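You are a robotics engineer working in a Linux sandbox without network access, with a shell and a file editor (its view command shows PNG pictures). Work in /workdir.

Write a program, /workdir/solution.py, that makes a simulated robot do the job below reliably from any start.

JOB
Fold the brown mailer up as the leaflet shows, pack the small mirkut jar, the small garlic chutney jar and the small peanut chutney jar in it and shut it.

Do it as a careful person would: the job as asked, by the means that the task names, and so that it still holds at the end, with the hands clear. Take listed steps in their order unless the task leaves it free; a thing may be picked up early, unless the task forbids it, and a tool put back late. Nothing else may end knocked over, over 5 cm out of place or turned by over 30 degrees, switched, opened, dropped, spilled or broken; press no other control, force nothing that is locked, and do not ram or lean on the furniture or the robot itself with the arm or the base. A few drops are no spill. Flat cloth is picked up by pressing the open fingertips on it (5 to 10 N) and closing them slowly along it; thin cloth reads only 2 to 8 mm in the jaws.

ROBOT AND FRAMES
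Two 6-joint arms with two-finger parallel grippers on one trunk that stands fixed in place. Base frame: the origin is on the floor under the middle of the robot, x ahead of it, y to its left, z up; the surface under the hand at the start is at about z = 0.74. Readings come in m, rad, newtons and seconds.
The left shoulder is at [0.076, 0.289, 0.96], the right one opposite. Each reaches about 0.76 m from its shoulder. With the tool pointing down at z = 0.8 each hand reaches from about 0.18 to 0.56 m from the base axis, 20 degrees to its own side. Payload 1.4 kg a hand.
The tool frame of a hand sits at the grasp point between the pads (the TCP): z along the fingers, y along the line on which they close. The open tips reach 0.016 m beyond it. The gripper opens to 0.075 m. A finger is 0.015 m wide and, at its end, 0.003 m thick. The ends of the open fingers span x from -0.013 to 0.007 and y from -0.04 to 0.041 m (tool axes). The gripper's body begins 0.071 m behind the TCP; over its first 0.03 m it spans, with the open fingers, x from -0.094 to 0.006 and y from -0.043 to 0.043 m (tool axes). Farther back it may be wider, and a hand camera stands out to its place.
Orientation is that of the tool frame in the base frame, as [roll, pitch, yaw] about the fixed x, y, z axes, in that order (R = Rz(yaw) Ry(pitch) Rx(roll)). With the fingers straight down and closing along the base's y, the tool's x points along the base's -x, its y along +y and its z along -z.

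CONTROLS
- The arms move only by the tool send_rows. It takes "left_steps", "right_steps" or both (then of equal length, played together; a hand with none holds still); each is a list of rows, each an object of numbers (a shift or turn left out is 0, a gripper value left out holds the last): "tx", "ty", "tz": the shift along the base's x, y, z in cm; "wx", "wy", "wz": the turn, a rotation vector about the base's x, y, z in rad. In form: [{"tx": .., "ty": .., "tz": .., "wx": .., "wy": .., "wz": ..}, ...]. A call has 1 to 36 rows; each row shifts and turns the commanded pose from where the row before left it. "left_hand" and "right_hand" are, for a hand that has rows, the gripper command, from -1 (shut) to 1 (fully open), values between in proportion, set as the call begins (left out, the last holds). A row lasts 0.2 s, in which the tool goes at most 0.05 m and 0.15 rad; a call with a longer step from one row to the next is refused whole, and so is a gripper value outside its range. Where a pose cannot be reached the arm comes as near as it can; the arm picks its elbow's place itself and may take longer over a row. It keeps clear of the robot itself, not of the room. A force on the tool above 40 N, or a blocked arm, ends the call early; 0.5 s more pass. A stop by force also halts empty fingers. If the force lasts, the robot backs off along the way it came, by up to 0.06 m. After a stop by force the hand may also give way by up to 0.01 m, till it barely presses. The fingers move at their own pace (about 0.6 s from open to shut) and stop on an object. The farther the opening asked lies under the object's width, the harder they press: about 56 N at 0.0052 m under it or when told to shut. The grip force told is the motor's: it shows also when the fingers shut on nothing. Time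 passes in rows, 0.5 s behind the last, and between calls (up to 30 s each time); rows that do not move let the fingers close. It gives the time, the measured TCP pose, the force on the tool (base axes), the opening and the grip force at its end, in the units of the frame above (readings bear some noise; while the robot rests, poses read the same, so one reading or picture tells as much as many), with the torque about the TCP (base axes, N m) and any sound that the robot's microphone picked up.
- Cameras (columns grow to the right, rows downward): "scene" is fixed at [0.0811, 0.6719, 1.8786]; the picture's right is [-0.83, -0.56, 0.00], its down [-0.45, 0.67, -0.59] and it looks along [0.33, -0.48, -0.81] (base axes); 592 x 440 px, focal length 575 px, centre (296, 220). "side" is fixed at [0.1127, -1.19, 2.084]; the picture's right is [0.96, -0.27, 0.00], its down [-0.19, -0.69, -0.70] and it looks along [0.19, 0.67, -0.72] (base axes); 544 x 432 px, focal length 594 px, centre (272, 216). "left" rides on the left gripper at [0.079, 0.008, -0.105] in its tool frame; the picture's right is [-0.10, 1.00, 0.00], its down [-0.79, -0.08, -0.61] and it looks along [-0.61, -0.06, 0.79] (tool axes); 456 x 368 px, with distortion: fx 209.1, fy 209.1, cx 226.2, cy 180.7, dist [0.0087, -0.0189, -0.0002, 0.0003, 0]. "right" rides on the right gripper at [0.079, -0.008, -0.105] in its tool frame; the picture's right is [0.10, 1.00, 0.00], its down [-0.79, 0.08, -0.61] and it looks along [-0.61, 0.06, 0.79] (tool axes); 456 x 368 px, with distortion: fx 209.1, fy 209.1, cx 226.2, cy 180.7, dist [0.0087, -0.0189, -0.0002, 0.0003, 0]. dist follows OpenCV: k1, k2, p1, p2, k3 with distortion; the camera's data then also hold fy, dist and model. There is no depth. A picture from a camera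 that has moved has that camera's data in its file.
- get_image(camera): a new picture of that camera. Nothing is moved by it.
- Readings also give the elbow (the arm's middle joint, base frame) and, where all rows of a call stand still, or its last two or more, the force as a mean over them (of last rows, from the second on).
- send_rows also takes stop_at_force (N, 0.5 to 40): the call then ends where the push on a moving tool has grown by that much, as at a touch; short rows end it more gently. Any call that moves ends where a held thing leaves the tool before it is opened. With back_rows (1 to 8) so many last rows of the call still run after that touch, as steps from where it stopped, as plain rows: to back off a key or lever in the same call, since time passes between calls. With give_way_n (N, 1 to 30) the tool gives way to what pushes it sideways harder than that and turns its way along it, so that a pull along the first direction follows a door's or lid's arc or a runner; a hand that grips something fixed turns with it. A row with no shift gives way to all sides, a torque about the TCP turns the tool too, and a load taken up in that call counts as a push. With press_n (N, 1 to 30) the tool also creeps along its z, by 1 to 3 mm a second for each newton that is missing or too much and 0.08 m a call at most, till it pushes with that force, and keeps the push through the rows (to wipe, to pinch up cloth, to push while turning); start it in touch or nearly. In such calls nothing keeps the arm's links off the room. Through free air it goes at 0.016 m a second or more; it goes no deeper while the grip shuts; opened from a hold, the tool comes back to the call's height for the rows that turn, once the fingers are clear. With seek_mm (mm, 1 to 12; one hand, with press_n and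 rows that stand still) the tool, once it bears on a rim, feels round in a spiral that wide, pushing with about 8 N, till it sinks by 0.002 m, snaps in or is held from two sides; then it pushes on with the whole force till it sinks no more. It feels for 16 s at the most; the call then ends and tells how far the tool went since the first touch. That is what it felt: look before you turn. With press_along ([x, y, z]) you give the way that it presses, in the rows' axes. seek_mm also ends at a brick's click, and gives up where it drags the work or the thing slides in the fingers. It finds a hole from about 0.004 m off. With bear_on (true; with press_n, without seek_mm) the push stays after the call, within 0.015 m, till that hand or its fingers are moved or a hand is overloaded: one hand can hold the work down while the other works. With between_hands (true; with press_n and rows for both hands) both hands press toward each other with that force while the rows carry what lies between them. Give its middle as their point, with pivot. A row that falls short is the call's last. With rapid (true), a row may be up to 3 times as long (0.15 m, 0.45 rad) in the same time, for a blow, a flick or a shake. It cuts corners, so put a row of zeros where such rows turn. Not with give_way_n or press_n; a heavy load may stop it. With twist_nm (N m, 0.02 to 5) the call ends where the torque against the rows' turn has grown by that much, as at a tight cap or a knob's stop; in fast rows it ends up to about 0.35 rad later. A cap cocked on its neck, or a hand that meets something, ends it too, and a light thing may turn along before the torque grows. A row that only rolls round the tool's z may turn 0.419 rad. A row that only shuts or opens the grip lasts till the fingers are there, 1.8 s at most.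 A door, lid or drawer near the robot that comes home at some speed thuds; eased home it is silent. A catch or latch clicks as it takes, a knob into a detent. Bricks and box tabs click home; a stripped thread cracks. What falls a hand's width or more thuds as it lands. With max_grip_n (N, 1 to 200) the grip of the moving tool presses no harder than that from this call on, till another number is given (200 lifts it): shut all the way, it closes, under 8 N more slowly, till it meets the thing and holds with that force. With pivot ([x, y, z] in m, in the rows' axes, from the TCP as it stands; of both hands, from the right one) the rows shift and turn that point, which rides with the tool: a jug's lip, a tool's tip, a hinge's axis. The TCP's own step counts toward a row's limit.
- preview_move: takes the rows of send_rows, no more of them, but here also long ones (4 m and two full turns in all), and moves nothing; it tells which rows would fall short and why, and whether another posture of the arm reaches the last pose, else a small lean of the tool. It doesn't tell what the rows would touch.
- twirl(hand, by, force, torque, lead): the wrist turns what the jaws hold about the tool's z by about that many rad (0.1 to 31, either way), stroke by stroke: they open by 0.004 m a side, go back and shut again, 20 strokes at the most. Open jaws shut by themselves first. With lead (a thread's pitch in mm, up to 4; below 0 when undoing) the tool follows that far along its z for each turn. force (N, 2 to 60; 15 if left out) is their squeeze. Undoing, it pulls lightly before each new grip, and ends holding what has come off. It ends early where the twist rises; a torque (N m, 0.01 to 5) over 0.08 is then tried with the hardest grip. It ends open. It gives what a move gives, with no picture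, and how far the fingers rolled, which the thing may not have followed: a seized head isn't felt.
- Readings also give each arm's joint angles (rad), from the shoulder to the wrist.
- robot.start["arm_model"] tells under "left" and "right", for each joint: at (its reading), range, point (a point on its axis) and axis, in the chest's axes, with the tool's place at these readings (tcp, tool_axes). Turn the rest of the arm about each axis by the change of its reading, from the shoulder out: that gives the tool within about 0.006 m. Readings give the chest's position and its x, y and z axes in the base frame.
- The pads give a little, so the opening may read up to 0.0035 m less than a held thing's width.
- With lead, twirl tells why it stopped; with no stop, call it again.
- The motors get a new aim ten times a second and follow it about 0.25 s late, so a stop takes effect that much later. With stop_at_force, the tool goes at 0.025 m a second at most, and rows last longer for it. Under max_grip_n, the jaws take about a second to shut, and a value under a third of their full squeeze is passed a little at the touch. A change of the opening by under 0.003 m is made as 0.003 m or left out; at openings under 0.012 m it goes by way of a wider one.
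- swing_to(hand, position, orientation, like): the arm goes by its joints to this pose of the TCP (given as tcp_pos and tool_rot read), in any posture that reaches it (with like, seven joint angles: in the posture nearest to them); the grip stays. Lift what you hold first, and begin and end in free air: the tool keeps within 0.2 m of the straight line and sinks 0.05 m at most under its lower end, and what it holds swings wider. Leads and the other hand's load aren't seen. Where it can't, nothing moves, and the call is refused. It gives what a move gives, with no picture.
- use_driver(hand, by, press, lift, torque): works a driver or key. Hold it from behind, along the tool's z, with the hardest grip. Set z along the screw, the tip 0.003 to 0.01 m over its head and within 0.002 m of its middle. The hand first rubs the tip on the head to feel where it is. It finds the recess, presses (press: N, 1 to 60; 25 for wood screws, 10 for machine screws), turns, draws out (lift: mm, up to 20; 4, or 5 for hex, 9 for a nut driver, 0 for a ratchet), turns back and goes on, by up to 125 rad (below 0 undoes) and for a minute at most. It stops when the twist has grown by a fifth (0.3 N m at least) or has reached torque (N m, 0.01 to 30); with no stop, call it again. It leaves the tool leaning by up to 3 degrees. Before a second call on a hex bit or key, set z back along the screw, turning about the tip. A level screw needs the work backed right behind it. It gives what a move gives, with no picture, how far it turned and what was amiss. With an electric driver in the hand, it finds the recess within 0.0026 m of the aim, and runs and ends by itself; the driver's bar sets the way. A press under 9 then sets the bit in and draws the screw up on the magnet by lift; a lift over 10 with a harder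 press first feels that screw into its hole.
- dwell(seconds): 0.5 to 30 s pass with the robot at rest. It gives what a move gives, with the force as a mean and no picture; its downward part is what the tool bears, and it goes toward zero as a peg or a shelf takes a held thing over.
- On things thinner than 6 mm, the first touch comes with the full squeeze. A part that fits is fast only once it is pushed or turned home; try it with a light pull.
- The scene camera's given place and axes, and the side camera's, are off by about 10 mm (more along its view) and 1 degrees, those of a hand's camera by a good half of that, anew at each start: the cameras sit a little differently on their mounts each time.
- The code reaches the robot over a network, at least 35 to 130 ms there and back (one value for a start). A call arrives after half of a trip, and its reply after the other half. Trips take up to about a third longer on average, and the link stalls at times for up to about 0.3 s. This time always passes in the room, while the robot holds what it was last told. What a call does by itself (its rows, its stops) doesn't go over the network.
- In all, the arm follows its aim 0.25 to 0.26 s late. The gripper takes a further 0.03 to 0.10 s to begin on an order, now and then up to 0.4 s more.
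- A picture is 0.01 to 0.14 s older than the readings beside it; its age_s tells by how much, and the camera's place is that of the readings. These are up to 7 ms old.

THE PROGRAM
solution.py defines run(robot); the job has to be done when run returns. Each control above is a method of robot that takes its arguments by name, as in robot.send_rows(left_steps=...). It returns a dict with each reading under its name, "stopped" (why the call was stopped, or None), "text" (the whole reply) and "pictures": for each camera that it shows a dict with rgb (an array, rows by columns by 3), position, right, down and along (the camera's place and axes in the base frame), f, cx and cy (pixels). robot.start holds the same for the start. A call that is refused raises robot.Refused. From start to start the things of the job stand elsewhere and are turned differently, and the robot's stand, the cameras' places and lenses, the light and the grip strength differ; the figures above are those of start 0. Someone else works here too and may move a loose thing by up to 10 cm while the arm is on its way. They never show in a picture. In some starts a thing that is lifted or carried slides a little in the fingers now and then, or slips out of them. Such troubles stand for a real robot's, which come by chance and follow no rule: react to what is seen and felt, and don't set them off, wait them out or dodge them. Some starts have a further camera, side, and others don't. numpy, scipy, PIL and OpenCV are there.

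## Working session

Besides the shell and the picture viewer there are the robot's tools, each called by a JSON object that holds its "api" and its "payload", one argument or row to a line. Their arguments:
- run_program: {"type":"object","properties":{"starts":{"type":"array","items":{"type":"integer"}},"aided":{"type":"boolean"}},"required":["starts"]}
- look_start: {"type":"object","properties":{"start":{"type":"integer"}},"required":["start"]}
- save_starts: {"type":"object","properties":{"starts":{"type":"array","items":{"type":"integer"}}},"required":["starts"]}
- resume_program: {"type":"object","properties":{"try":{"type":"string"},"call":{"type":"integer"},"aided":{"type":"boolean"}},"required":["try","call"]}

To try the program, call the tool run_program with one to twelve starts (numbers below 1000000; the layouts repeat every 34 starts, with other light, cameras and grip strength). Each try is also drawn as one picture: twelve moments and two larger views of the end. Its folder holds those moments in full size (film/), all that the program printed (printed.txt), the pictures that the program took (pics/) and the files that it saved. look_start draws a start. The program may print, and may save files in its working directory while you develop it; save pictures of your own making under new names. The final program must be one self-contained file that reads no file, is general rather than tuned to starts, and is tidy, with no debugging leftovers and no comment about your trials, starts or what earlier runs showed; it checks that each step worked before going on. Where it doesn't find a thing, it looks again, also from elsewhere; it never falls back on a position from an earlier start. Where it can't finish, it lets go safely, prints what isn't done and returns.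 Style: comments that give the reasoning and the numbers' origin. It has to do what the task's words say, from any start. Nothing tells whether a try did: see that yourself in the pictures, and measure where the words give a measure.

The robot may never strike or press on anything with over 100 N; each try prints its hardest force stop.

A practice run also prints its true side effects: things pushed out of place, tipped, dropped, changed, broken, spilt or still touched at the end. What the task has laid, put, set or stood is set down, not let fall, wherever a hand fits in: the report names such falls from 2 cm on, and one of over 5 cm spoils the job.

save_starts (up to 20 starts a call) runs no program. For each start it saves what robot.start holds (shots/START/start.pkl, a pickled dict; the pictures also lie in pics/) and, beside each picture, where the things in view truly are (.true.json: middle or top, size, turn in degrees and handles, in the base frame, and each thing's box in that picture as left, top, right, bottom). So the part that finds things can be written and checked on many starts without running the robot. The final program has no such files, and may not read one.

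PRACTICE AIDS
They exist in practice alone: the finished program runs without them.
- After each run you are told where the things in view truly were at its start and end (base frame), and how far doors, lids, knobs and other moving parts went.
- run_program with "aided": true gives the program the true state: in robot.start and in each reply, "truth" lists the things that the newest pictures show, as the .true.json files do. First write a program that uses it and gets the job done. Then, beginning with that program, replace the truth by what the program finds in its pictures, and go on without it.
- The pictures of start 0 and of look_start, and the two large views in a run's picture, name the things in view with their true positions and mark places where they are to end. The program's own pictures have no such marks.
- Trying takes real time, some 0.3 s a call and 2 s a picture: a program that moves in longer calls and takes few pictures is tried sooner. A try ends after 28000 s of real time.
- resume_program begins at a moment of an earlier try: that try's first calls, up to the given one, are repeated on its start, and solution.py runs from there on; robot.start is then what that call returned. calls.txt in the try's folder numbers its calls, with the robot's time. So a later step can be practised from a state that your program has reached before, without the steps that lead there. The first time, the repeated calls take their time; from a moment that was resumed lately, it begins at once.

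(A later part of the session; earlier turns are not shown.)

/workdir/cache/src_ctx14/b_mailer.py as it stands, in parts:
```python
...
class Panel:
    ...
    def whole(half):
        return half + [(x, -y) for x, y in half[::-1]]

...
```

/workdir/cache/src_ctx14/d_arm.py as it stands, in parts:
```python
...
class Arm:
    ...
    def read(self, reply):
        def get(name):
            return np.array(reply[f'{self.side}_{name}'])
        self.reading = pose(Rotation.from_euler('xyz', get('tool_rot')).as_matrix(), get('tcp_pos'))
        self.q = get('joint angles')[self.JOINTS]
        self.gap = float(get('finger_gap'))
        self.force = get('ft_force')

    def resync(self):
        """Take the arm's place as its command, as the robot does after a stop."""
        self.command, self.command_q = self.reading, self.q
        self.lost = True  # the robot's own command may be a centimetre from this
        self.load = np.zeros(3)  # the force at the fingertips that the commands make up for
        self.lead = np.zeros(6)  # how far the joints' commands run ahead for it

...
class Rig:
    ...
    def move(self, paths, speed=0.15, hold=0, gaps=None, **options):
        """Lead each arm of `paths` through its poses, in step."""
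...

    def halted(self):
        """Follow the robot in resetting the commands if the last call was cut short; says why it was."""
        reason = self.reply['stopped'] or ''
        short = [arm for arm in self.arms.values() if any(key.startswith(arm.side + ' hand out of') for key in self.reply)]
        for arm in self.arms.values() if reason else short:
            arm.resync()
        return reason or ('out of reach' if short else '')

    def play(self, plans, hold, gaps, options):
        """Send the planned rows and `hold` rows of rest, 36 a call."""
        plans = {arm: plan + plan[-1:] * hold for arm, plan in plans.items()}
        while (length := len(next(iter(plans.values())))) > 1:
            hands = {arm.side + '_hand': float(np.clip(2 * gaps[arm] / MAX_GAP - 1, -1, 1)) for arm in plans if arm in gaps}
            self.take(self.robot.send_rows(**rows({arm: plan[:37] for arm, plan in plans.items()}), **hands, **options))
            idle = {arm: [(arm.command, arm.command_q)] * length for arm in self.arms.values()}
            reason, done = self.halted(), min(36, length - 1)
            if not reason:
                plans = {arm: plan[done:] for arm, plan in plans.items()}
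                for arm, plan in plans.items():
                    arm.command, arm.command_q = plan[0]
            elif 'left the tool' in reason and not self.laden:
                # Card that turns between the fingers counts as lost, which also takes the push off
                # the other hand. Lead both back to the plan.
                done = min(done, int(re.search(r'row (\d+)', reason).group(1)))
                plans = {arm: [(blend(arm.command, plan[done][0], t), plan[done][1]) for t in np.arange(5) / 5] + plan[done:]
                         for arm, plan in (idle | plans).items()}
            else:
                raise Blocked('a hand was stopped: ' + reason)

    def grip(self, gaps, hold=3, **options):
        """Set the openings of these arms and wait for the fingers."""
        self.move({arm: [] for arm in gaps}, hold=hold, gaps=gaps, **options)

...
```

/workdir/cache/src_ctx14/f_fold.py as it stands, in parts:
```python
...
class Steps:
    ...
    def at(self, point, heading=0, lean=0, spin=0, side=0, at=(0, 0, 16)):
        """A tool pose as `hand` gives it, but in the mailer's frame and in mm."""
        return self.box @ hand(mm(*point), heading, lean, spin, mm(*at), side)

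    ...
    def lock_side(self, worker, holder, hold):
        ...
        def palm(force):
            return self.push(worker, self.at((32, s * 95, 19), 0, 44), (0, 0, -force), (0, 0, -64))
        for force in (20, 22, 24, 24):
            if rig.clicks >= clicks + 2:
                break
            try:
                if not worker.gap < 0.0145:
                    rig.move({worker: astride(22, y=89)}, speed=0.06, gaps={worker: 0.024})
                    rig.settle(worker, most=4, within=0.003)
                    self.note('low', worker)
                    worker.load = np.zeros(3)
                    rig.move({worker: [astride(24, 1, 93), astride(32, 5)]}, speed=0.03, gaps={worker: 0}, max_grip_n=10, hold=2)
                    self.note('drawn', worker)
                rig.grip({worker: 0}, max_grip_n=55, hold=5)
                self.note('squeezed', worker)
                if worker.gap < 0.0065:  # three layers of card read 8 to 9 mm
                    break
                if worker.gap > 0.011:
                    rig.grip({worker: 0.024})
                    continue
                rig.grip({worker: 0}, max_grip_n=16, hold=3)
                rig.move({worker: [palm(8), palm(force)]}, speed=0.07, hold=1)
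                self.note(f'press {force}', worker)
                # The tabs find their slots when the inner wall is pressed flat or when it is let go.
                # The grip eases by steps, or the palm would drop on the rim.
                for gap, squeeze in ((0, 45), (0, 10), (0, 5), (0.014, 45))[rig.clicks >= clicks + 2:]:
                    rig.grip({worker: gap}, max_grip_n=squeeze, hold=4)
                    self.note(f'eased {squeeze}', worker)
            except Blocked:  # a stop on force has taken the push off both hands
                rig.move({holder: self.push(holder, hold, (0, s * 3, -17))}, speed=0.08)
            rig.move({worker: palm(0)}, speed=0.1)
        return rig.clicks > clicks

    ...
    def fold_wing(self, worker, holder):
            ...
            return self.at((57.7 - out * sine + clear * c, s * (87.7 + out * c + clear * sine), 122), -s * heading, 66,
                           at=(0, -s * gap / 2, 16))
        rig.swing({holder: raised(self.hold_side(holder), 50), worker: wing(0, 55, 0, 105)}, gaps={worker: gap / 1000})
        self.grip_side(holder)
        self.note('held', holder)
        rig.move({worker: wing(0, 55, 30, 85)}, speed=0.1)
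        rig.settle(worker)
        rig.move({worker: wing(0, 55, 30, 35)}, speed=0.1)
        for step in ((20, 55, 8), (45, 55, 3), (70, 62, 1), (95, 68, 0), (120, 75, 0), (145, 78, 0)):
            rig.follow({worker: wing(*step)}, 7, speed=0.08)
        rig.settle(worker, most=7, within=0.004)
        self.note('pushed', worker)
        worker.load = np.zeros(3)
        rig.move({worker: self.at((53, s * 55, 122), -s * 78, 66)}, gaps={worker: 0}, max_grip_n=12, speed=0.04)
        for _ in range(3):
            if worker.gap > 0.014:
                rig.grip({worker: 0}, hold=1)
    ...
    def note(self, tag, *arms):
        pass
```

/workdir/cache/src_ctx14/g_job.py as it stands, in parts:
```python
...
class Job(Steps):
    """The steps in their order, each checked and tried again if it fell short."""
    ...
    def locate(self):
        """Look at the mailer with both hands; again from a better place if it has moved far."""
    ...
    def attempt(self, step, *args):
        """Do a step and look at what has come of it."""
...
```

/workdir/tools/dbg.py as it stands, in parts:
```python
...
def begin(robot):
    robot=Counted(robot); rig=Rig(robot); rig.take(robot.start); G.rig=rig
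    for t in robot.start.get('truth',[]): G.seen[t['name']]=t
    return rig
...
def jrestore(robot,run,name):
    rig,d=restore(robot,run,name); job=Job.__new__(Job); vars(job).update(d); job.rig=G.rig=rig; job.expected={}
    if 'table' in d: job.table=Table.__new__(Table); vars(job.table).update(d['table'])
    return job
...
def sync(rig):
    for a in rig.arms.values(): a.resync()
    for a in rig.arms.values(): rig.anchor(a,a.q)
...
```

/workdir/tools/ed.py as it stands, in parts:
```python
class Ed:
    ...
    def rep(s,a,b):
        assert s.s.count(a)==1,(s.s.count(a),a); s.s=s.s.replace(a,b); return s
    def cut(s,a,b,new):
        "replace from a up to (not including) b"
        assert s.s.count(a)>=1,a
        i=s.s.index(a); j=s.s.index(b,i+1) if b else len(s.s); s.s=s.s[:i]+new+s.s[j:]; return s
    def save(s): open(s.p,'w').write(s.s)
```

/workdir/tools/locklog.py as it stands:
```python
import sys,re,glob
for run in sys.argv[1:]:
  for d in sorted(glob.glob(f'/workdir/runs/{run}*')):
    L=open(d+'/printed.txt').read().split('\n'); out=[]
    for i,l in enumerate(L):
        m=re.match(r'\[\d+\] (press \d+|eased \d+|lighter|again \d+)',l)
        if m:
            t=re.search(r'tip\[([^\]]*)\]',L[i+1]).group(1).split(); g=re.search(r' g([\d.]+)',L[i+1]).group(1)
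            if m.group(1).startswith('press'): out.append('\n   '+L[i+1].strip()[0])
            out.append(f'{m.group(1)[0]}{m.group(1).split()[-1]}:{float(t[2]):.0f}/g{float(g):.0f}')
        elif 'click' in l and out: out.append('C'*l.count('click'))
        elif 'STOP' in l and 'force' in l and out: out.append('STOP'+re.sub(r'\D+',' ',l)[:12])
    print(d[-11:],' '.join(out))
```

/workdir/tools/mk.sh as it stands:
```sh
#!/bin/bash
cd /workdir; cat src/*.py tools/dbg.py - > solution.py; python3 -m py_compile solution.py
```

```bash
cd /workdir && python3 - <<'E'
exec(open('/workdir/tools/ed.py').read())
e=Ed('src/f_fold.py')
e.rep("""                # The grip eases by steps, or the palm would drop on the rim.
                for gap, squeeze in ((0, 45), (0, 10), (0, 5), (0.014, 45))[rig.clicks >= clicks + 2:]:
                    rig.grip({worker: gap}, max_grip_n=squeeze, hold=4)
                    self.note(f'eased {squeeze}', worker)
""","""                # The grip eases by steps and opens under a lighter push, or the palm would drop on the rim.
                for squeeze in (45, 10, 5)[rig.clicks >= clicks + 2:]:
                    rig.grip({worker: 0}, max_grip_n=squeeze, hold=4)
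                    self.note(f'eased {squeeze}', worker)
                rig.move({worker: palm(12)}, speed=0.1)
                rig.grip({worker: 0.014}, max_grip_n=45, hold=2)
                self.note('lighter', worker)
                rig.move({worker: palm(force)}, speed=0.07, hold=2)
                self.note(f'again {force}', worker)
""")
e.rep("(120, 75, 0), (145, 78, 0)):","(120, 75, 0), (145, 78, 0), (156, 80, 0)):")
e.rep("""        worker.load = np.zeros(3)
        rig.move({worker: self.at((53, s * 55, 122), -s * 78, 66)}, gaps={worker: 0}, max_grip_n=12, speed=0.04)
""","""        # Under 140 degrees the wing's edge would jam between the fingers, so the push stays while they close.
        astride = self.at((53, s * 55, 122), -s * 78, 66)
        rig.move({worker: [worker.aim, astride]}, gaps={worker: 0}, max_grip_n=12, speed=0.035)
        worker.load = np.zeros(3)
        rig.move({worker: astride})
""")
e.save()
e=Ed('src/d_arm.py')
e.cut("    def halted(self):","    def play(",'''    def shortfall(self, arm):
        """By how much an arm's rows fell short in the last call (m); a radian counts as 0.2 m."""
        text = ' '.join(value for key, value in self.reply.items() if key.startswith(arm.side + ' hand out of'))
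        misses = re.findall(r'short by ([\\d.]+) m and ([\\d.]+) rad', text)
        return max((float(m) + 0.2 * float(rad) for m, rad in misses), default=np.inf if text else 0)

    def halted(self):
        """Follow the robot in resetting the commands if the last call was cut short; says why it was."""
        stopped, misses = self.reply['stopped'], {arm: self.shortfall(arm) for arm in self.arms.values()}
        for arm, miss in misses.items():
            arm.lost |= miss > 0
            if stopped or miss > 0.012:  # a smaller miss is less than a pushing arm gives
                arm.resync()
        return stopped or ('out of reach' if max(misses.values()) > 0.012 else '')

''')
e.save()
E
grep -n "def play" -B3 src/d_arm.py
tools/mk.sh <<'E'
def run(robot):
    job=jrestore(robot,'088_start34','fold_wing_r'); sync(job.rig); job.locate()
    r,l=job.rig.right,job.rig.left
    job.attempt(job.fold_wing,r,l); job.attempt(job.fold_wing,l,r); job.attempt(job.shut)
    print('\n'*1900)
E
cat tools/ed.py
```

```text
345-                arm.resync()
346-        return stopped or ('out of reach' if max(misses.values()) > 0.012 else '')
347-
348:    def play(self, plans, hold, gaps, options):
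class Ed:
    def __init__(s,p): s.p='/workdir/'+p; s.s=open(s.p).read()
    def rep(s,a,b):
        assert s.s.count(a)==1,(s.s.count(a),a); s.s=s.s.replace(a,b); return s
    def cut(s,a,b,new):
        "replace from a up to (not including) b"
        assert s.s.count(a)>=1,a
        i=s.s.index(a); j=s.s.index(b,i+1) if b else len(s.s); s.s=s.s[:i]+new+s.s[j:]; return s
    def save(s): open(s.p,'w').write(s.s)
```

{"api": "resume_program", "payload": {
  "try": "088_start34",
  "call": 649,
  "aided": true
}}

```text
start 34: the program ran to its end; ended at 863 s after 159 calls; force stops 1, the hardest at 40 N; side effects: gift tray was pushed out of place; picture: runs/089_start34/film.png
truly, at the start (base frame, m): brown mailer middle [0.384, 0.118, 0.741], turned -84.0 degrees; small mirkut jar middle [0.551, -0.104, 0.766], turned -152.0 degrees; brown mailer inside top [0.388, 0.118, 0.743], turned -84.0 degrees; small garlic chutney jar middle [0.563, -0.185, 0.766], turned -152.0 degrees; small peanut chutney jar middle [0.575, -0.266, 0.766], turned -152.0 degrees; brown mailer front wall middle [0.295, 0.108, 0.741], turned to 0.0 degrees (shut 90.0, open 0.0); brown mailer left front ear middle [0.283, 0.228, 0.741], turned to -0.0 degrees (shut 90.0, open 0.0); brown mailer right front ear middle [0.309, -0.011, 0.741], turned to -0.0 degrees (shut 90.0, open 0.0); brown mailer left outer wall middle [0.37, 0.249, 0.741], turned to -0.0 degrees (shut 90.0, open 0.0); brown mailer right outer wall middle [0.398, -0.014, 0.741], turned to -0.0 degrees (shut 90.0, open 0.0); brown mailer back wall middle [0.474, 0.127, 0.741], turned to -0.0 degrees (shut 90.0, open 0.0); brown mailer left wall top middle [0.366, 0.286, 0.741], turned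 to 0.0 degrees (shut 90.0, open 0.0); rice tin middle [0.365, -0.585, 0.762], turned -90.0 degrees; brown mailer left back ear middle [0.459, 0.246, 0.741], turned to 0.0 degrees (shut 90.0, open 0.0); brown mailer right wall top middle [0.402, -0.05, 0.741], turned to 0.0 degrees (shut 90.0, open 0.0); brown mailer left inner wall middle [0.362, 0.322, 0.741], turned to 0.0 degrees (shut 90.0, open 0.0)
truly, at the end (base frame, m): brown mailer middle [0.427, 0.132, 0.741], turned -85.0 degrees; small mirkut jar middle [0.423, 0.18, 0.765], turned -68.0 degrees; brown mailer inside top [0.431, 0.133, 0.743], turned -85.0 degrees; small garlic chutney jar middle [0.425, 0.133, 0.765], turned -57.0 degrees; small peanut chutney jar middle [0.428, 0.082, 0.765], turned -53.0 degrees; brown mailer right wall top middle [0.435, 0.037, 0.809], turned to 89.3 degrees (shut 90.0, open 0.0); brown mailer left wall top middle [0.419, 0.227, 0.809], turned to 90.2 degrees (shut 90.0, open 0.0); brown mailer right front ear middle [0.403, 0.035, 0.774], turned to 89.5 degrees (shut 90.0, open 0.0); brown mailer left front ear middle [0.388, 0.224, 0.774], turned to 89.5 degrees (shut 90.0, open 0.0); brown mailer right lid wing middle [0.435, 0.049, 0.782], turned to 97.6 degrees (shut 90.0, open 0.0); brown mailer left lid wing middle [0.422, 0.215, 0.782], turned to 98.7 degrees (shut 90.0, open 0.0); brown mailer right outer wall middle [0.435, 0.034, 0.775], turned to 89.6 degrees (shut 90.0, open 0.0); brown mailer left outer wall middle [0.419, 0.23, 0.775], turned to 89.6 degrees (shut 90.0, open 0.0); brown mailer right inner wall middle [0.435, 0.041, 0.776], turned to 90.1 degrees (shut 90.0, open 0.0); brown mailer left inner wall middle [0.42, 0.223, 0.776], turned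 to 89.1 degrees (shut 90.0, open 0.0); brown mailer lid middle [0.427, 0.132, 0.806], turned to 91.3 degrees (shut 90.0, open 0.0)
truly, parts that move: brown mailer front wall turns from 90 (shut) to 0 (open) degrees: 0 at the start, -0.9 to 147.5 on the way, 89.3 at the end; brown mailer left front ear turns from 90 (shut) to 0 (open) degrees: -0 at the start, -29.7 to 144.7 on the way, 89.5 at the end; brown mailer right front ear turns from 90 (shut) to 0 (open) degrees: -0 at the start, -29.7 to 144.7 on the way, 89.5 at the end; brown mailer left outer wall turns from 90 (shut) to 0 (open) degrees: -0 at the start, -0 to 90.4 on the way, 89.6 at the end; brown mailer right outer wall turns from 90 (shut) to 0 (open) degrees: -0 at the start, -0.4 to 90.4 on the way, 89.6 at the end; brown mailer back wall turns from 90 (shut) to 0 (open) degrees: -0 at the start, -0 to 148.5 on the way, 90.1 at the end; brown mailer left wall top turns from 90 (shut) to 0 (open) degrees: 0 at the start, 0 to 99.3 on the way, 90.2 at the end; brown mailer left back ear turns from 90 (shut) to 0 (open) degrees: 0 at the start, -29 to 142.5 on the way, 89.5 at the end
] g0.0
[851] in: (428,132,0) y5 t0 F=90 B~90 rfe=90 lfe=90 rbe~90 lbe~90 rO=90 rT=89 rI=90 lO~90 lT=90 lI~89 L=69 rW=98 lW=99 T=104
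    l tip[-40.9  11.5  88.3] lag[-22.2   8.4 -17.6][2. 6. 1.] E[-2.2  1.2 -1. ] g58.5
[855] pressed: (427,132,0) y5 t0 F=89 B~90 rfe=90 lfe=90 rbe~90 lbe~90 rO=90 rT=89 rI=90 lO~90 lT=90 lI~89 L=91 rW=98 lW=99 T=88
    l tip[-54.8  15.5  66.2] lag[-32.3  15.2 -22.4][4. 7. 1.] E[-1.8  0.5 -5.5] g58.3
[861] released: (427,132,0) y5 t0 F=89 B~90 rfe=90 lfe=90 rbe~90 lbe~90 rO=90 rT=89 rI~90 lO=90 lT=90 lI=89 L=91 rW~98 lW=99 T=88
LOC [863] shut: (437,118,3) L91 T88
```

```bash
cd /workdir && grep -v '^$' runs/089_start34/printed.txt | head -32 | sed -E 's/ (F|B|rfe|lfe|rbe|lbe|rO|rT|rI|lO|lT|lI)[=~][0-9]+//g' | cut -c1-150
```

```text
LOC [737] : (423,119,3) F90 B90 rfe90 lfe90 rbe90 lbe90 rO90 rT90 rI90 lO90 lT90 lI90 T75
== fold_wing_r call 655
   SHORT [('left ', "(row 5: the arm would meet the robot's body; short by 0.004 m and 0.017 rad; no clear post")]
[748] held: (425,130,0) y4 t0 L=2 T~75
    l tip[-15.1  97.2  45.3] lag[-80.4  24.7 -51. ][ 4. 18. -1.] E[-9.4  1.2 -1.3] g9.0
[758] pushed: (427,132,2) y5 t1 L=-5 rW=138 T=79
    r tip[ 75.6 -59.8 124.4] lag[ 0.3  2.5 -2.4][-0.  0. -0.] E[ 3.1  5.7 -3. ] g70.0
[765] squeezed: (427,132,1) y4 t0 L=3 rW=172 T~79
    r tip[ 63.2 -64.4 117.1] lag[-10.2   9.4   4.9][1. 1. 2.] E[-1.4  1.   0.8] g11.0
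LOC [778] fold_wing: (437,118,2) rW98
== fold_wing_l call 707
[789] held: (427,132,0) y4 t0 L=2 rW=98 T~71
    r tip[-26.8 -95.3  50.3] lag[-52.6 -46.  -66.4][-10.  13.   2.] E[-4.7 -2.7 -7. ] g9.0
[803] pushed: (426,132,1) y5 t0 L=-4 rW=98 lW=145 T~71
    l tip[ 75.1  59.5 124. ] lag[ 0.8 -2.3 -2. ][ 0. -0. -1.] E[ 2.5 -3.7 -2.2] g70.0
[811] squeezed: (426,132,1) y5 t1 rW=98 lW=172 T~71
    l tip[ 55.3  58.2 120.6] lag[-2.3 -3.2  1.4][-0.  1.  0.] E[-0.3 -0.6  0.2] g11.0
LOC [823] fold_wing: (436,118,3) lW99 T64
== shut call 762
[837] ready: (426,132,0) y5 t0 L=2 rW~98 lW=99 T=72
    l tip[ 45.3  12.6 196.7] lag[-0.5 -0.6  0. ][ 0.  0. -0.] E[-0.3 -0.2  0.2] g56.8
    r tip[-64.1   4.   34. ] lag[-0.1 -1.1 -3.3][-0.  0. -0.] E[ 0.8  0.8 -0.8] g0.0
[838] tuck 100: (426,132,0) y5 t0 L=6 rW~98 lW=99 T=100
    l tip[ 36.8  12.5 173.2] lag[-0.8 -0.5 -3.9][ 0.  0. -0.] E[ 0.1 -1.  -2. ] g56.8
    r tip[-64.1   4.   34.1] lag[-0.1 -1.1 -3.4][-0.  0. -0.] E[ 0.8  0.9 -0.8] g0.0
[839] tuck 113: (426,132,0) y5 t0 L=4 rW=98 lW=99 T=110
    l tip[ 36.5  11.6 166. ] lag[ 2.5  0.4 -5.3][ 0. -0. -0.] E[ 1.3 -1.5 -4.1] g57.0
    r tip[-64.1   4.   34.1] lag[-0.1 -1.1 -3.4][-0.  0. -0.] E[ 0.8  0.9 -0.8] g0.0
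[841] pinched: (427,132,0) y5 t0 L=12 rW=98 lW=99 T=115
    l tip[ 22.9   8.7 158.2] lag[4.5 3.3 0.9][ 1. -1.  0.] E[ 1.1 -0.3 -2.2] g37.0
[842] lid 14: (427,132,0) y5 t0 L=13 rW=98 lW=99 T=115
    l tip[ 20.1   9.2 157.8] lag[ 0.6  2.8 -0.9][ 1. -0. -0.] E[ 0.7  0.1 -2.5] g35.5
```

```bash
cd /workdir; tools/mk.sh <<'E'
def run(robot): whole(Job(begin(robot)))
E
echo built $?; cat tools/odd.py
```

```text
built 0
"odd.py RUN : per start, only repeated steps, stops and errors"
import sys,subprocess,re
t=subprocess.run(['python3','/workdir/tools/lg.py',sys.argv[1]],capture_output=True,text=True).stdout
for part in t.split('##### ')[1:]:
    L=part.split('\n'); names=[(l.split()+['',''])[1] for l in L[2:] if l.strip()]
    normal='raise_front set_front raise_back back_ear front_ear back_ear front_ear lift_side square_up side lift_side side pack_jar pack_jar pack_jar tuck wing wing shut'.split()
    extra={n:names.count(n)-normal.count(n) for n in set(names) if not n.startswith('(') and names.count(n)!=normal.count(n)}
    odd=[f"{l.split()[1] if l[0].isdigit() else 'setup'}:{m}" for l in L[1:] if l.strip() for m in re.findall(r"<(?!'click|left)[^>]{0,45}|BLOCKED[ a-z]*|ERR\[[^]]*\]|Not done.*|FAILED.*|SHORT\w*|DECK \d+|MISS \d+",l)]
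    print(L[0],extra,'|',' '.join(dict.fromkeys(odd))[:520])
```

{"api": "run_program", "payload": {
  "starts": [59,60,64,65,67],
  "aided": true
}}

```text
start 59: the program ran to its end; ended at 992 s after 947 calls; force stops 0; side effects: none; picture: runs/090_start59/film.png
truly, at the start (base frame, m): brown mailer middle [0.432, 0.056, 0.741], turned -103.0 degrees; small mirkut jar middle [0.601, -0.372, 0.766], turned 73.0 degrees; brown mailer inside top [0.436, 0.055, 0.743], turned -103.0 degrees; small garlic chutney jar middle [0.535, -0.323, 0.766], turned 73.0 degrees; small peanut chutney jar middle [0.47, -0.273, 0.766], turned 73.0 degrees; brown mailer right inner wall middle [0.386, -0.144, 0.741], turned to 0.0 degrees (shut 90.0, open 0.0); brown mailer front wall middle [0.345, 0.077, 0.741], turned to 0.0 degrees (shut 90.0, open 0.0); brown mailer right wall top middle [0.394, -0.108, 0.741], turned to 0.0 degrees (shut 90.0, open 0.0); brown mailer right front ear middle [0.319, -0.041, 0.741], turned to -0.0 degrees (shut 90.0, open 0.0); brown mailer right outer wall middle [0.402, -0.072, 0.741], turned to -0.0 degrees (shut 90.0, open 0.0); jar tray middle [0.535, -0.323, 0.747], turned 143.0 degrees; brown mailer left front ear middle [0.373, 0.193, 0.741], turned to -0.0 degrees (shut 90.0, open 0.0); brown mailer right back ear middle [0.491, -0.081, 0.741], turned to 0.0 degrees (shut 90.0, open 0.0); brown mailer left outer wall middle [0.462, 0.185, 0.741], turned to -0.0 degrees (shut 90.0, open 0.0); brown mailer back wall middle [0.52, 0.036, 0.741], turned to -0.0 degrees (shut 90.0, open 0.0); brown mailer left wall top middle [0.47, 0.221, 0.741], turned to 0.0 degrees (shut 90.0, open 0.0)
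truly, at the end (base frame, m): brown mailer middle [0.443, 0.116, 0.741], turned -88.0 degrees; small mirkut jar middle [0.445, 0.164, 0.765], turned 172.0 degrees; brown mailer inside top [0.447, 0.116, 0.743], turned -88.0 degrees; small garlic chutney jar middle [0.442, 0.115, 0.765], turned 169.0 degrees; small peanut chutney jar middle [0.445, 0.067, 0.765], turned 161.0 degrees; brown mailer left wall top middle [0.441, 0.211, 0.809], turned to 83.1 degrees (shut 90.0, open 0.0); brown mailer left front ear middle [0.409, 0.211, 0.774], turned to 89.5 degrees (shut 90.0, open 0.0); rice tin middle [0.415, -0.685, 0.762], turned -90.0 degrees; brown mailer left outer wall middle [0.44, 0.215, 0.775], turned to 89.6 degrees (shut 90.0, open 0.0); brown mailer left inner wall middle [0.441, 0.208, 0.776], turned to 96.2 degrees (shut 90.0, open 0.0); brown mailer left lid wing middle [0.442, 0.2, 0.782], turned to 96.6 degrees (shut 90.0, open 0.0); brown mailer left back ear middle [0.471, 0.212, 0.773], turned to 89.5 degrees (shut 90.0, open 0.0); jar tray middle [0.535, -0.323, 0.747], turned 143.0 degrees; brown mailer front wall middle [0.386, 0.115, 0.775], turned to 89.2 degrees (shut 90.0, open 0.0); brown mailer lid middle [0.443, 0.116, 0.806], turned to 91.3 degrees (shut 90.0, open 0.0); brown mailer tuck flap middle [0.389, 0.115, 0.774], turned to 88.3 degrees (shut 90.0, open 0.0)
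truly, parts that move: brown mailer right inner wall turns from 90 (shut) to 0 (open) degrees: 0 at the start, 0 to 117.5 on the way, 90.4 at the end; brown mailer front wall turns from 90 (shut) to 0 (open) degrees: 0 at the start, 0 to 147.7 on the way, 89.2 at the end; brown mailer right wall top turns from 90 (shut) to 0 (open) degrees: 0 at the start, 0 to 90.9 on the way, 89 at the end; brown mailer right front ear turns from 90 (shut) to 0 (open) degrees: -0 at the start, -30.3 to 144.2 on the way, 89.5 at the end; brown mailer right outer wall turns from 90 (shut) to 0 (open) degrees: -0 at the start, -0 to 90.4 on the way, 89.6 at the end; brown mailer left front ear turns from 90 (shut) to 0 (open) degrees: -0 at the start, -30.3 to 143.4 on the way, 89.5 at the end; brown mailer right back ear turns from 90 (shut) to 0 (open) degrees: 0 at the start, -25.8 to 133.3 on the way, 89.5 at the end; brown mailer left outer wall turns from 90 (shut) to 0 (open) degrees: -0 at the start, -0 to 90.4 on the way, 89.6 at the end
0.  0.] E[-2.  -2.7  1.7] g0.0
[972] in: (443,116,0) y1 t0 L=68 rW=98 lW=97 T=104
    l tip[-42.7   9.8  90.6] lag[-20.3  10.3 -19.9][2. 6. 1.] E[-1.3  0.8 -2.4] g58.0
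[976] pressed: (443,116,0) y2 t0 L=91 rW=98 lW=97 T=88
    l tip[-59.8  15.5  65.2] lag[-27.1  15.8 -20.8][4. 6. 1.] E[-1.3  0.5 -5.6] g57.6
[982] released: (443,116,0) y2 t0 L=91 rW~98 lW=97 T=88
LOC [984] shut: (428,125,4) lT83>90 lI96>90 L91 T88>111
   jars [(array([ 3.7, 47.9, 25. ]), 0), (array([-1., -1., 25.]), 0), (array([  0.3, -49. ,  25. ]), 0)]
== closed call 942
   tray [ 526.3 -312. ] 144 err [-7.7 -1.2 -0.8]
DONE

start 60: the program ran to its end; ended at 1063 s after 1010 calls; force stops 0; side effects: none; picture: runs/090_start60/film.png
truly, at the start (base frame, m): brown mailer middle [0.406, 0.12, 0.741], turned -104.0 degrees; small mirkut jar middle [0.509, -0.218, 0.766], turned -156.0 degrees; brown mailer inside top [0.41, 0.119, 0.743], turned -104.0 degrees; small garlic chutney jar middle [0.514, -0.3, 0.766], turned -156.0 degrees; small peanut chutney jar middle [0.519, -0.382, 0.766], turned -156.0 degrees; brown mailer right front ear middle [0.291, 0.025, 0.741], turned to -0.0 degrees (shut 90.0, open 0.0); brown mailer right outer wall middle [0.374, -0.008, 0.741], turned to -0.0 degrees (shut 90.0, open 0.0); brown mailer front wall middle [0.319, 0.142, 0.741], turned to 0.0 degrees (shut 90.0, open 0.0); brown mailer right wall top middle [0.365, -0.044, 0.741], turned to 0.0 degrees (shut 90.0, open 0.0); brown mailer right inner wall middle [0.356, -0.079, 0.741], turned to 0.0 degrees (shut 90.0, open 0.0); jar tray middle [0.514, -0.3, 0.747], turned -86.0 degrees; brown mailer right back ear middle [0.463, -0.018, 0.741], turned to 0.0 degrees (shut 90.0, open 0.0); brown mailer back wall middle [0.494, 0.098, 0.741], turned to -0.0 degrees (shut 90.0, open 0.0); brown mailer left front ear middle [0.35, 0.258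, 0.741], turned to -0.0 degrees (shut 90.0, open 0.0); brown mailer left outer wall middle [0.439, 0.248, 0.741], turned to -0.0 degrees (shut 90.0, open 0.0); brown mailer right lid wing middle [0.552, -0.033, 0.741], turned to 0.0 degrees (shut 90.0, open 0.0)
truly, at the end (base frame, m): brown mailer middle [0.427, 0.134, 0.741], turned -84.0 degrees; brown mailer inside top [0.431, 0.135, 0.743], turned -84.0 degrees; rice tin middle [0.365, -0.635, 0.762], turned -90.0 degrees; brown mailer left wall top middle [0.418, 0.229, 0.809], turned to 90.2 degrees (shut 90.0, open 0.0); brown mailer left front ear middle [0.386, 0.226, 0.774], turned to 89.5 degrees (shut 90.0, open 0.0); brown mailer left outer wall middle [0.418, 0.233, 0.775], turned to 89.6 degrees (shut 90.0, open 0.0); brown mailer left inner wall middle [0.418, 0.225, 0.776], turned to 89.2 degrees (shut 90.0, open 0.0); brown mailer left lid wing middle [0.42, 0.217, 0.782], turned to 100.6 degrees (shut 90.0, open 0.0); top lunch tin middle [0.505, -0.635, 0.762], turned -90.0 degrees; brown mailer left back ear middle [0.448, 0.232, 0.773], turned to 89.5 degrees (shut 90.0, open 0.0); jar tray middle [0.517, -0.3, 0.747], turned -87.0 degrees; brown mailer lid middle [0.427, 0.134, 0.806], turned to 91.3 degrees (shut 90.0, open 0.0); brown mailer front wall middle [0.37, 0.129, 0.775], turned to 89.3 degrees (shut 90.0, open 0.0); brown mailer tuck flap middle [0.373, 0.129, 0.774], turned to 88.3 degrees (shut 90.0, open 0.0); brown mailer back wall middle [0.483, 0.14, 0.775], turned to 91.1 degrees (shut 90.0, open 0.0)
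truly, parts that move: brown mailer right front ear turns from 90 (shut) to 0 (open) degrees: -0 at the start, -28.4 to 144 on the way, 89.5 at the end; brown mailer right outer wall turns from 90 (shut) to 0 (open) degrees: -0 at the start, -0 to 90.4 on the way, 89.6 at the end; brown mailer front wall turns from 90 (shut) to 0 (open) degrees: 0 at the start, -0.7 to 147.3 on the way, 89.3 at the end; brown mailer right wall top turns from 90 (shut) to 0 (open) degrees: 0 at the start, 0 to 96 on the way, 87.8 at the end; brown mailer right inner wall turns from 90 (shut) to 0 (open) degrees: 0 at the start, 0 to 110.6 on the way, 91.6 at the end; brown mailer right back ear turns from 90 (shut) to 0 (open) degrees: 0 at the start, -28.2 to 138.1 on the way, 89.5 at the end; brown mailer back wall turns from 90 (shut) to 0 (open) degrees: -0 at the start, -0 to 148.3 on the way, 91.1 at the end; brown mailer left front ear turns from 90 (shut) to 0 (open) degrees: -0 at the start, -28.4 to 143.9 on the way, 89.5 at the end
) y6 t0 L~91 rW~97 lW=101 T~88
    r tip[ -16.8 -455.2    6.8] lag[-0.9 -0.8 -0.5][ 0. -0. -0.] E[ 0.2 -0.1 -1.2] g2.4
[1049] drag: (427,134,0) y6 t0 L~91 rW=97 lW~101 T~88
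    r tip[ -14.2 -429.9    6.5] lag[-0.9  0.9 -0.3][ 0. -0. -0.] E[ 0.1  0.3 -1. ] g2.4
[1050] drag: (427,134,0) y6 t0 L~91 rW=97 lW~101 T~88
    r tip[ -14.3 -429.9    6.5] lag[-0.7  0.9 -0.3][ 0. -1. -0.] E[ 0.1  0.5 -1. ] g2.4
[1051] drag: (427,134,0) y6 t0 L~91 rW=97 lW~101 T~88
    r tip[ -14.2 -429.7    6.6] lag[-0.9  0.7 -0.4][ 0. -0. -0.] E[ 0.   0.6 -1.1] g2.4
   tray [ 515.  -310.5] -87 err [-1.3 -1.7  0.8]
DONE

start 64: the program ran to its end; ended at 827 s after 822 calls; force stops 0; side effects: none; picture: runs/090_start64/film.png
truly, at the start (base frame, m): brown mailer middle [0.406, 0.265, 0.741], turned -105.0 degrees; small mirkut jar middle [0.457, -0.108, 0.766], turned -94.0 degrees; brown mailer inside top [0.41, 0.264, 0.743], turned -105.0 degrees; small garlic chutney jar middle [0.532, -0.141, 0.766], turned -94.0 degrees; small peanut chutney jar middle [0.607, -0.174, 0.766], turned -94.0 degrees; brown mailer right outer wall middle [0.372, 0.137, 0.741], turned to -0.0 degrees (shut 90.0, open 0.0); brown mailer right wall top middle [0.362, 0.102, 0.741], turned to 0.0 degrees (shut 90.0, open 0.0); brown mailer right front ear middle [0.289, 0.172, 0.741], turned to -0.0 degrees (shut 90.0, open 0.0); brown mailer right inner wall middle [0.353, 0.067, 0.741], turned to 0.0 degrees (shut 90.0, open 0.0); brown mailer right back ear middle [0.46, 0.126, 0.741], turned to 0.0 degrees (shut 90.0, open 0.0); rice tin middle [0.365, -0.485, 0.762], turned -90.0 degrees; brown mailer front wall middle [0.319, 0.288, 0.741], turned to 0.0 degrees (shut 90.0, open 0.0); brown mailer back wall middle [0.493, 0.242, 0.741], turned to -0.0 degrees (shut 90.0, open 0.0); brown mailer right lid wing middle [0.549, 0.111, 0.741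], turned to 0.0 degrees (shut 90.0, open 0.0); brown mailer lid middle [0.578, 0.219, 0.741], turned to -0.0 degrees (shut 90.0, open 0.0); brown mailer left front ear middle [0.351, 0.404, 0.741], turned to -0.0 degrees (shut 90.0, open 0.0)
truly, at the end (base frame, m): brown mailer middle [0.406, 0.13, 0.741], turned -85.0 degrees; small mirkut jar middle [0.403, 0.182, 0.765], turned 12.0 degrees; brown mailer inside top [0.41, 0.13, 0.743], turned -85.0 degrees; small garlic chutney jar middle [0.538, -0.137, 0.766], turned -94.0 degrees; small peanut chutney jar middle [0.613, -0.17, 0.766], turned -94.0 degrees; rice tin middle [0.365, -0.485, 0.762], turned -90.0 degrees; brown mailer left lid wing middle [0.454, 0.247, 0.863], turned to 0.3 degrees (shut 90.0, open 0.0); top lunch tin middle [0.505, -0.485, 0.762], turned -90.0 degrees; brown mailer left wall top middle [0.398, 0.225, 0.809], turned to 90.3 degrees (shut 90.0, open 0.0); brown mailer left front ear middle [0.366, 0.222, 0.774], turned to 89.5 degrees (shut 90.0, open 0.0); brown mailer left outer wall middle [0.398, 0.228, 0.775], turned to 89.6 degrees (shut 90.0, open 0.0); brown mailer left inner wall middle [0.398, 0.221, 0.776], turned to 89.1 degrees (shut 90.0, open 0.0); brown mailer left back ear middle [0.43, 0.228, 0.774], turned to 89.5 degrees (shut 90.0, open 0.0); napkin middle [0.437, -0.715, 0.765], its own corners [[0.475, -0.711, 0.741], [0.495, -0.797, 0.741], [0.472, -0.728, 0.79], [0.394, -0.616, 0.742]], 20% lying open; brown mailer tuck flap middle [0.465, 0.135, 0.948], turned to -0.5 degrees (shut 90.0, open 0.0); brown mailer lid middle [0.464, 0.135, 0.863], turned to 0.3 degrees (shut 90.0, open 0.0)
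truly, parts that move: brown mailer right outer wall turns from 90 (shut) to 0 (open) degrees: -0 at the start, -0 to 90.3 on the way, 89.6 at the end; brown mailer right wall top turns from 90 (shut) to 0 (open) degrees: 0 at the start, 0 to 99.1 on the way, 89.7 at the end; brown mailer right front ear turns from 90 (shut) to 0 (open) degrees: -0 at the start, -35.6 to 144.3 on the way, 89.5 at the end; brown mailer right inner wall turns from 90 (shut) to 0 (open) degrees: 0 at the start, 0 to 111.1 on the way, 89.7 at the end; brown mailer right back ear turns from 90 (shut) to 0 (open) degrees: 0 at the start, -28.5 to 144.4 on the way, 89.5 at the end; brown mailer front wall turns from 90 (shut) to 0 (open) degrees: 0 at the start, -1 to 148.8 on the way, 89.3 at the end; brown mailer back wall turns from 90 (shut) to 0 (open) degrees: -0 at the start, -0 to 148.4 on the way, 89.2 at the end; brown mailer right lid wing turns from 90 (shut) to 0 (open) degrees: 0 at the start, 0 to 1.2 on the way, 1.1 at the end
~89 B~89 rfe=90 lfe~90 rbe=90 lbe~90 rO=90 rT=90 rI=90 lO~90 lT=90 lI~89
    r tip[  84.4 -331.1    6.3] lag[-0.8 -0.8 -0.1][-1. -0.  0.] E[ 0.8  1.5 -1. ] g2.4
[816] drag: (406,130,0) y5 t0 F~89 B~89 rfe=90 lfe~90 rbe=90 lbe~90 rO=90 rT=90 rI=90 lO~90 lT=90 lI~89
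    r tip[  85.1 -330.6    6.6] lag[-1.6 -1.3 -0.4][-1. -0.  0.] E[ 0.6  1.2 -1. ] g2.4
[817] drag: (406,130,0) y5 t0 F~89 B~89 rfe=90 lfe~90 rbe=90 lbe~90 rO=90 rT=90 rI=90 lO~90 lT=90 lI~89
    r tip[  84.8 -330.8    5.7] lag[-1.2 -1.1  0.5][-1. -0.  0.] E[ 0.4  1.1 -0.7] g2.4
   tray [ 542.3 -142.2] -24 err [-3.   0.7  0.4]
DONE

start 65: the program ran to its end; ended at 978 s after 987 calls; force stops 0; side effects: none; picture: runs/090_start65/film.png
truly, at the start (base frame, m): brown mailer middle [0.411, 0.294, 0.741], turned -147.0 degrees; small mirkut jar middle [0.604, -0.152, 0.766], turned 89.0 degrees; brown mailer inside top [0.413, 0.291, 0.743], turned -147.0 degrees; small garlic chutney jar middle [0.527, -0.123, 0.766], turned 89.0 degrees; small peanut chutney jar middle [0.451, -0.094, 0.766], turned 89.0 degrees; rice tin middle [0.365, -0.485, 0.762], turned -90.0 degrees; top lunch tin middle [0.505, -0.485, 0.762], turned -90.0 degrees; brown mailer right wall top middle [0.269, 0.203, 0.741], turned to -0.0 degrees (shut 90.0, open 0.0); brown mailer right outer wall middle [0.3, 0.223, 0.741], turned to -0.0 degrees (shut 90.0, open 0.0); brown mailer right inner wall middle [0.238, 0.184, 0.741], turned to -0.0 degrees (shut 90.0, open 0.0); brown mailer right back ear middle [0.358, 0.155, 0.741], turned to 0.0 degrees (shut 90.0, open 0.0); brown mailer right lid wing middle [0.413, 0.084, 0.741], turned to 0.0 degrees (shut 90.0, open 0.0); brown mailer right front ear middle [0.262, 0.304, 0.741], turned to -0.0 degrees (shut 90.0, open 0.0); brown mailer back wall middle [0.459, 0.218, 0.741], turned to -0.0 degrees (shut 90.0, open 0.0); napkin middle [0.438, -0.715, 0.765], its own corners [[0.475, -0.71, 0.741],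 [0.496, -0.797, 0.741], [0.473, -0.728, 0.79], [0.395, -0.615, 0.742]], 20% lying open; brown mailer lid middle [0.507, 0.144, 0.741], turned to -0.0 degrees (shut 90.0, open 0.0)
truly, at the end (base frame, m): brown mailer middle [0.443, 0.114, 0.741], turned -95.0 degrees; small mirkut jar middle [0.444, 0.161, 0.765], turned -170.0 degrees; brown mailer inside top [0.447, 0.114, 0.743], turned -95.0 degrees; small garlic chutney jar middle [0.44, 0.113, 0.765], turned -169.0 degrees; small peanut chutney jar middle [0.437, 0.066, 0.765], turned -172.0 degrees; rice tin middle [0.365, -0.485, 0.762], turned -90.0 degrees; top lunch tin middle [0.505, -0.485, 0.762], turned -90.0 degrees; brown mailer left wall top middle [0.451, 0.209, 0.809], turned to 88.7 degrees (shut 90.0, open 0.0); brown mailer left front ear middle [0.419, 0.211, 0.774], turned to 89.5 degrees (shut 90.0, open 0.0); brown mailer left outer wall middle [0.451, 0.212, 0.775], turned to 89.6 degrees (shut 90.0, open 0.0); brown mailer left inner wall middle [0.451, 0.205, 0.776], turned to 90.7 degrees (shut 90.0, open 0.0); brown mailer left lid wing middle [0.451, 0.198, 0.782], turned to 96.4 degrees (shut 90.0, open 0.0); napkin middle [0.438, -0.715, 0.765], its own corners [[0.475, -0.71, 0.741], [0.496, -0.797, 0.741], [0.473, -0.728, 0.79], [0.395, -0.615, 0.742]], 20% lying open; brown mailer left back ear middle [0.482, 0.206, 0.773], turned to 89.5 degrees (shut 90.0, open 0.0); brown mailer front wall middle [0.387, 0.118, 0.775], turned to 89.2 degrees (shut 90.0, open 0.0); brown mailer tuck flap middle [0.39, 0.118, 0.774], turned to 88.3 degrees (shut 90.0, open 0.0)
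truly, parts that move: brown mailer right wall top turns from 90 (shut) to 0 (open) degrees: -0 at the start, -0 to 99.2 on the way, 88.8 at the end; brown mailer right outer wall turns from 90 (shut) to 0 (open) degrees: -0 at the start, -0 to 90.4 on the way, 89.6 at the end; brown mailer right inner wall turns from 90 (shut) to 0 (open) degrees: -0 at the start, -0 to 109.8 on the way, 90.6 at the end; brown mailer right back ear turns from 90 (shut) to 0 (open) degrees: 0 at the start, -27.7 to 145.5 on the way, 89.5 at the end; brown mailer right lid wing turns from 90 (shut) to 0 (open) degrees: 0 at the start, -0.4 to 172 on the way, 101.2 at the end; brown mailer right front ear turns from 90 (shut) to 0 (open) degrees: -0 at the start, -37.2 to 144.6 on the way, 89.5 at the end; brown mailer back wall turns from 90 (shut) to 0 (open) degrees: -0 at the start, -0 to 147.6 on the way, 91.1 at the end; brown mailer lid turns from 90 (shut) to 0 (open) degrees: -0 at the start, -5 to 91.3 on the way, 91.3 at the end
,0) y-5 t0 L=91 rW=101 lW~96 T~88
    r tip[  97.  -306.4    6. ] lag[1.6 0.4 0.3][ 0.  0. -0.] E[ 0.6  1.  -1. ] g2.4
[966] drag: (443,114,0) y-5 t0 L=91 rW=101 lW~96 T=88
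    r tip[  97.4 -284.5    6.1] lag[-0.6  0.5  0.2][-0.  0.  0.] E[ 0.2  1.1 -0.9] g2.4
[967] drag: (443,114,0) y-5 t0 L=91 rW=101 lW~96 T=88
    r tip[  97.3 -284.2    6. ] lag[-0.5  0.2  0.3][-0.  0. -0.] E[ 0.2  1.1 -0.9] g2.4
[968] drag: (443,114,0) y-5 t0 L=91 rW=101 lW~96 T=88
    r tip[  97.2 -284.1    5.9] lag[-0.5  0.1  0.4][-0.  0. -0.] E[ 0.1  1.  -0.9] g2.4
   tray [ 528.8 -108.2] 161 err [-2.   1.9 -0. ]
DONE

start 67: the program ran to its end; ended at 962 s after 976 calls; force stops 1, the hardest at 40 N; side effects: none; picture: runs/090_start67/film.png
truly, at the start (base frame, m): brown mailer middle [0.418, 0.226, 0.741], turned -119.0 degrees; small mirkut jar middle [0.396, -0.31, 0.766], turned -7.0 degrees; brown mailer inside top [0.421, 0.224, 0.743], turned -119.0 degrees; small garlic chutney jar middle [0.433, -0.236, 0.766], turned -7.0 degrees; small peanut chutney jar middle [0.469, -0.163, 0.766], turned -7.0 degrees; brown mailer right outer wall middle [0.353, 0.111, 0.741], turned to -0.0 degrees (shut 90.0, open 0.0); brown mailer right wall top middle [0.335, 0.079, 0.741], turned to 0.0 degrees (shut 90.0, open 0.0); brown mailer right front ear middle [0.282, 0.165, 0.741], turned to -0.0 degrees (shut 90.0, open 0.0); brown mailer right inner wall middle [0.317, 0.047, 0.741], turned to 0.0 degrees (shut 90.0, open 0.0); brown mailer right back ear middle [0.436, 0.078, 0.741], turned to 0.0 degrees (shut 90.0, open 0.0); brown mailer front wall middle [0.34, 0.27, 0.741], turned to 0.0 degrees (shut 90.0, open 0.0); brown mailer back wall middle [0.496, 0.182, 0.741], turned to -0.0 degrees (shut 90.0, open 0.0); brown mailer right lid wing middle [0.518, 0.041, 0.741], turned to 0.0 degrees (shut 90.0, open 0.0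); brown mailer lid middle [0.573, 0.138, 0.741], turned to -0.0 degrees (shut 90.0, open 0.0); brown mailer left front ear middle [0.399, 0.374, 0.741], turned to -0.0 degrees (shut 90.0, open 0.0); brown mailer left outer wall middle [0.482, 0.341, 0.741], turned to -0.0 degrees (shut 90.0, open 0.0)
truly, at the end (base frame, m): brown mailer middle [0.429, 0.115, 0.741], turned -90.0 degrees; small mirkut jar middle [0.429, 0.161, 0.765], turned 83.0 degrees; brown mailer inside top [0.433, 0.115, 0.743], turned -90.0 degrees; small garlic chutney jar middle [0.429, 0.114, 0.765], turned 79.0 degrees; small peanut chutney jar middle [0.43, 0.066, 0.765], turned 68.0 degrees; rice tin middle [0.365, -0.585, 0.762], turned -90.0 degrees; brown mailer left wall top middle [0.429, 0.21, 0.809], turned to 90.1 degrees (shut 90.0, open 0.0); brown mailer left front ear middle [0.397, 0.21, 0.774], turned to 89.5 degrees (shut 90.0, open 0.0); brown mailer left outer wall middle [0.429, 0.213, 0.775], turned to 89.6 degrees (shut 90.0, open 0.0); brown mailer left inner wall middle [0.429, 0.206, 0.776], turned to 89.3 degrees (shut 90.0, open 0.0); top lunch tin middle [0.505, -0.585, 0.762], turned -90.0 degrees; brown mailer left lid wing middle [0.43, 0.2, 0.781], turned to 93.9 degrees (shut 90.0, open 0.0); brown mailer left back ear middle [0.459, 0.21, 0.773], turned to 89.5 degrees (shut 90.0, open 0.0); jar tray middle [0.441, -0.233, 0.747], turned 62.0 degrees; brown mailer front wall middle [0.372, 0.114, 0.775], turned to 89.3 degrees (shut 90.0, open 0.0); brown mailer lid middle [0.429, 0.115, 0.806], turned to 91.3 degrees (shut 90.0, open 0.0)
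truly, parts that move: brown mailer right outer wall turns from 90 (shut) to 0 (open) degrees: -0 at the start, -0 to 90.4 on the way, 89.6 at the end; brown mailer right wall top turns from 90 (shut) to 0 (open) degrees: 0 at the start, 0 to 91.3 on the way, 90.1 at the end; brown mailer right front ear turns from 90 (shut) to 0 (open) degrees: -0 at the start, -35.8 to 144.1 on the way, 89.5 at the end; brown mailer right inner wall turns from 90 (shut) to 0 (open) degrees: 0 at the start, 0 to 107.6 on the way, 89.3 at the end; brown mailer right back ear turns from 90 (shut) to 0 (open) degrees: 0 at the start, -25 to 137.7 on the way, 89.5 at the end; brown mailer front wall turns from 90 (shut) to 0 (open) degrees: 0 at the start, -0.6 to 148.9 on the way, 89.3 at the end; brown mailer back wall turns from 90 (shut) to 0 (open) degrees: -0 at the start, -0 to 146.7 on the way, 91.1 at the end; brown mailer right lid wing turns from 90 (shut) to 0 (open) degrees: 0 at the start, 0 to 172 on the way, 94 at the end
(429,115,0) y0 t0 L=91 rW=94 lW~94 T=88
    r tip[ -13.8 -322.8    7.1] lag[-6.8  1.5 -0.8][-0.  1.  0.] E[-2.5  0.8 -0.8] g2.5
[950] drag: (429,115,0) y0 t0 L=91 rW=94 lW~94 T=88
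    r tip[ -45.  -314.9    6.7] lag[-0.3 -0.4 -0.4][-0.  0.  1.] E[-1.8  0.4 -1.2] g2.5
[951] drag: (429,115,0) y0 t0 L=91 rW=94 lW~94 T=88
    r tip[ -45.5 -315.     6.5] lag[ 0.3 -0.3 -0.2][-0.  0.  1.] E[-1.7  0.3 -1.1] g2.5
[952] drag: (429,115,0) y0 t0 L=91 rW=94 lW~94 T=88
    r tip[ -45.6 -315.     6.6] lag[ 0.3 -0.3 -0.3][-0.  0.  1.] E[-1.6  0.3 -1.2] g2.5
   tray [ 444. -223.] 65 err [-6.7 -1.2 -0. ]
DONE
```

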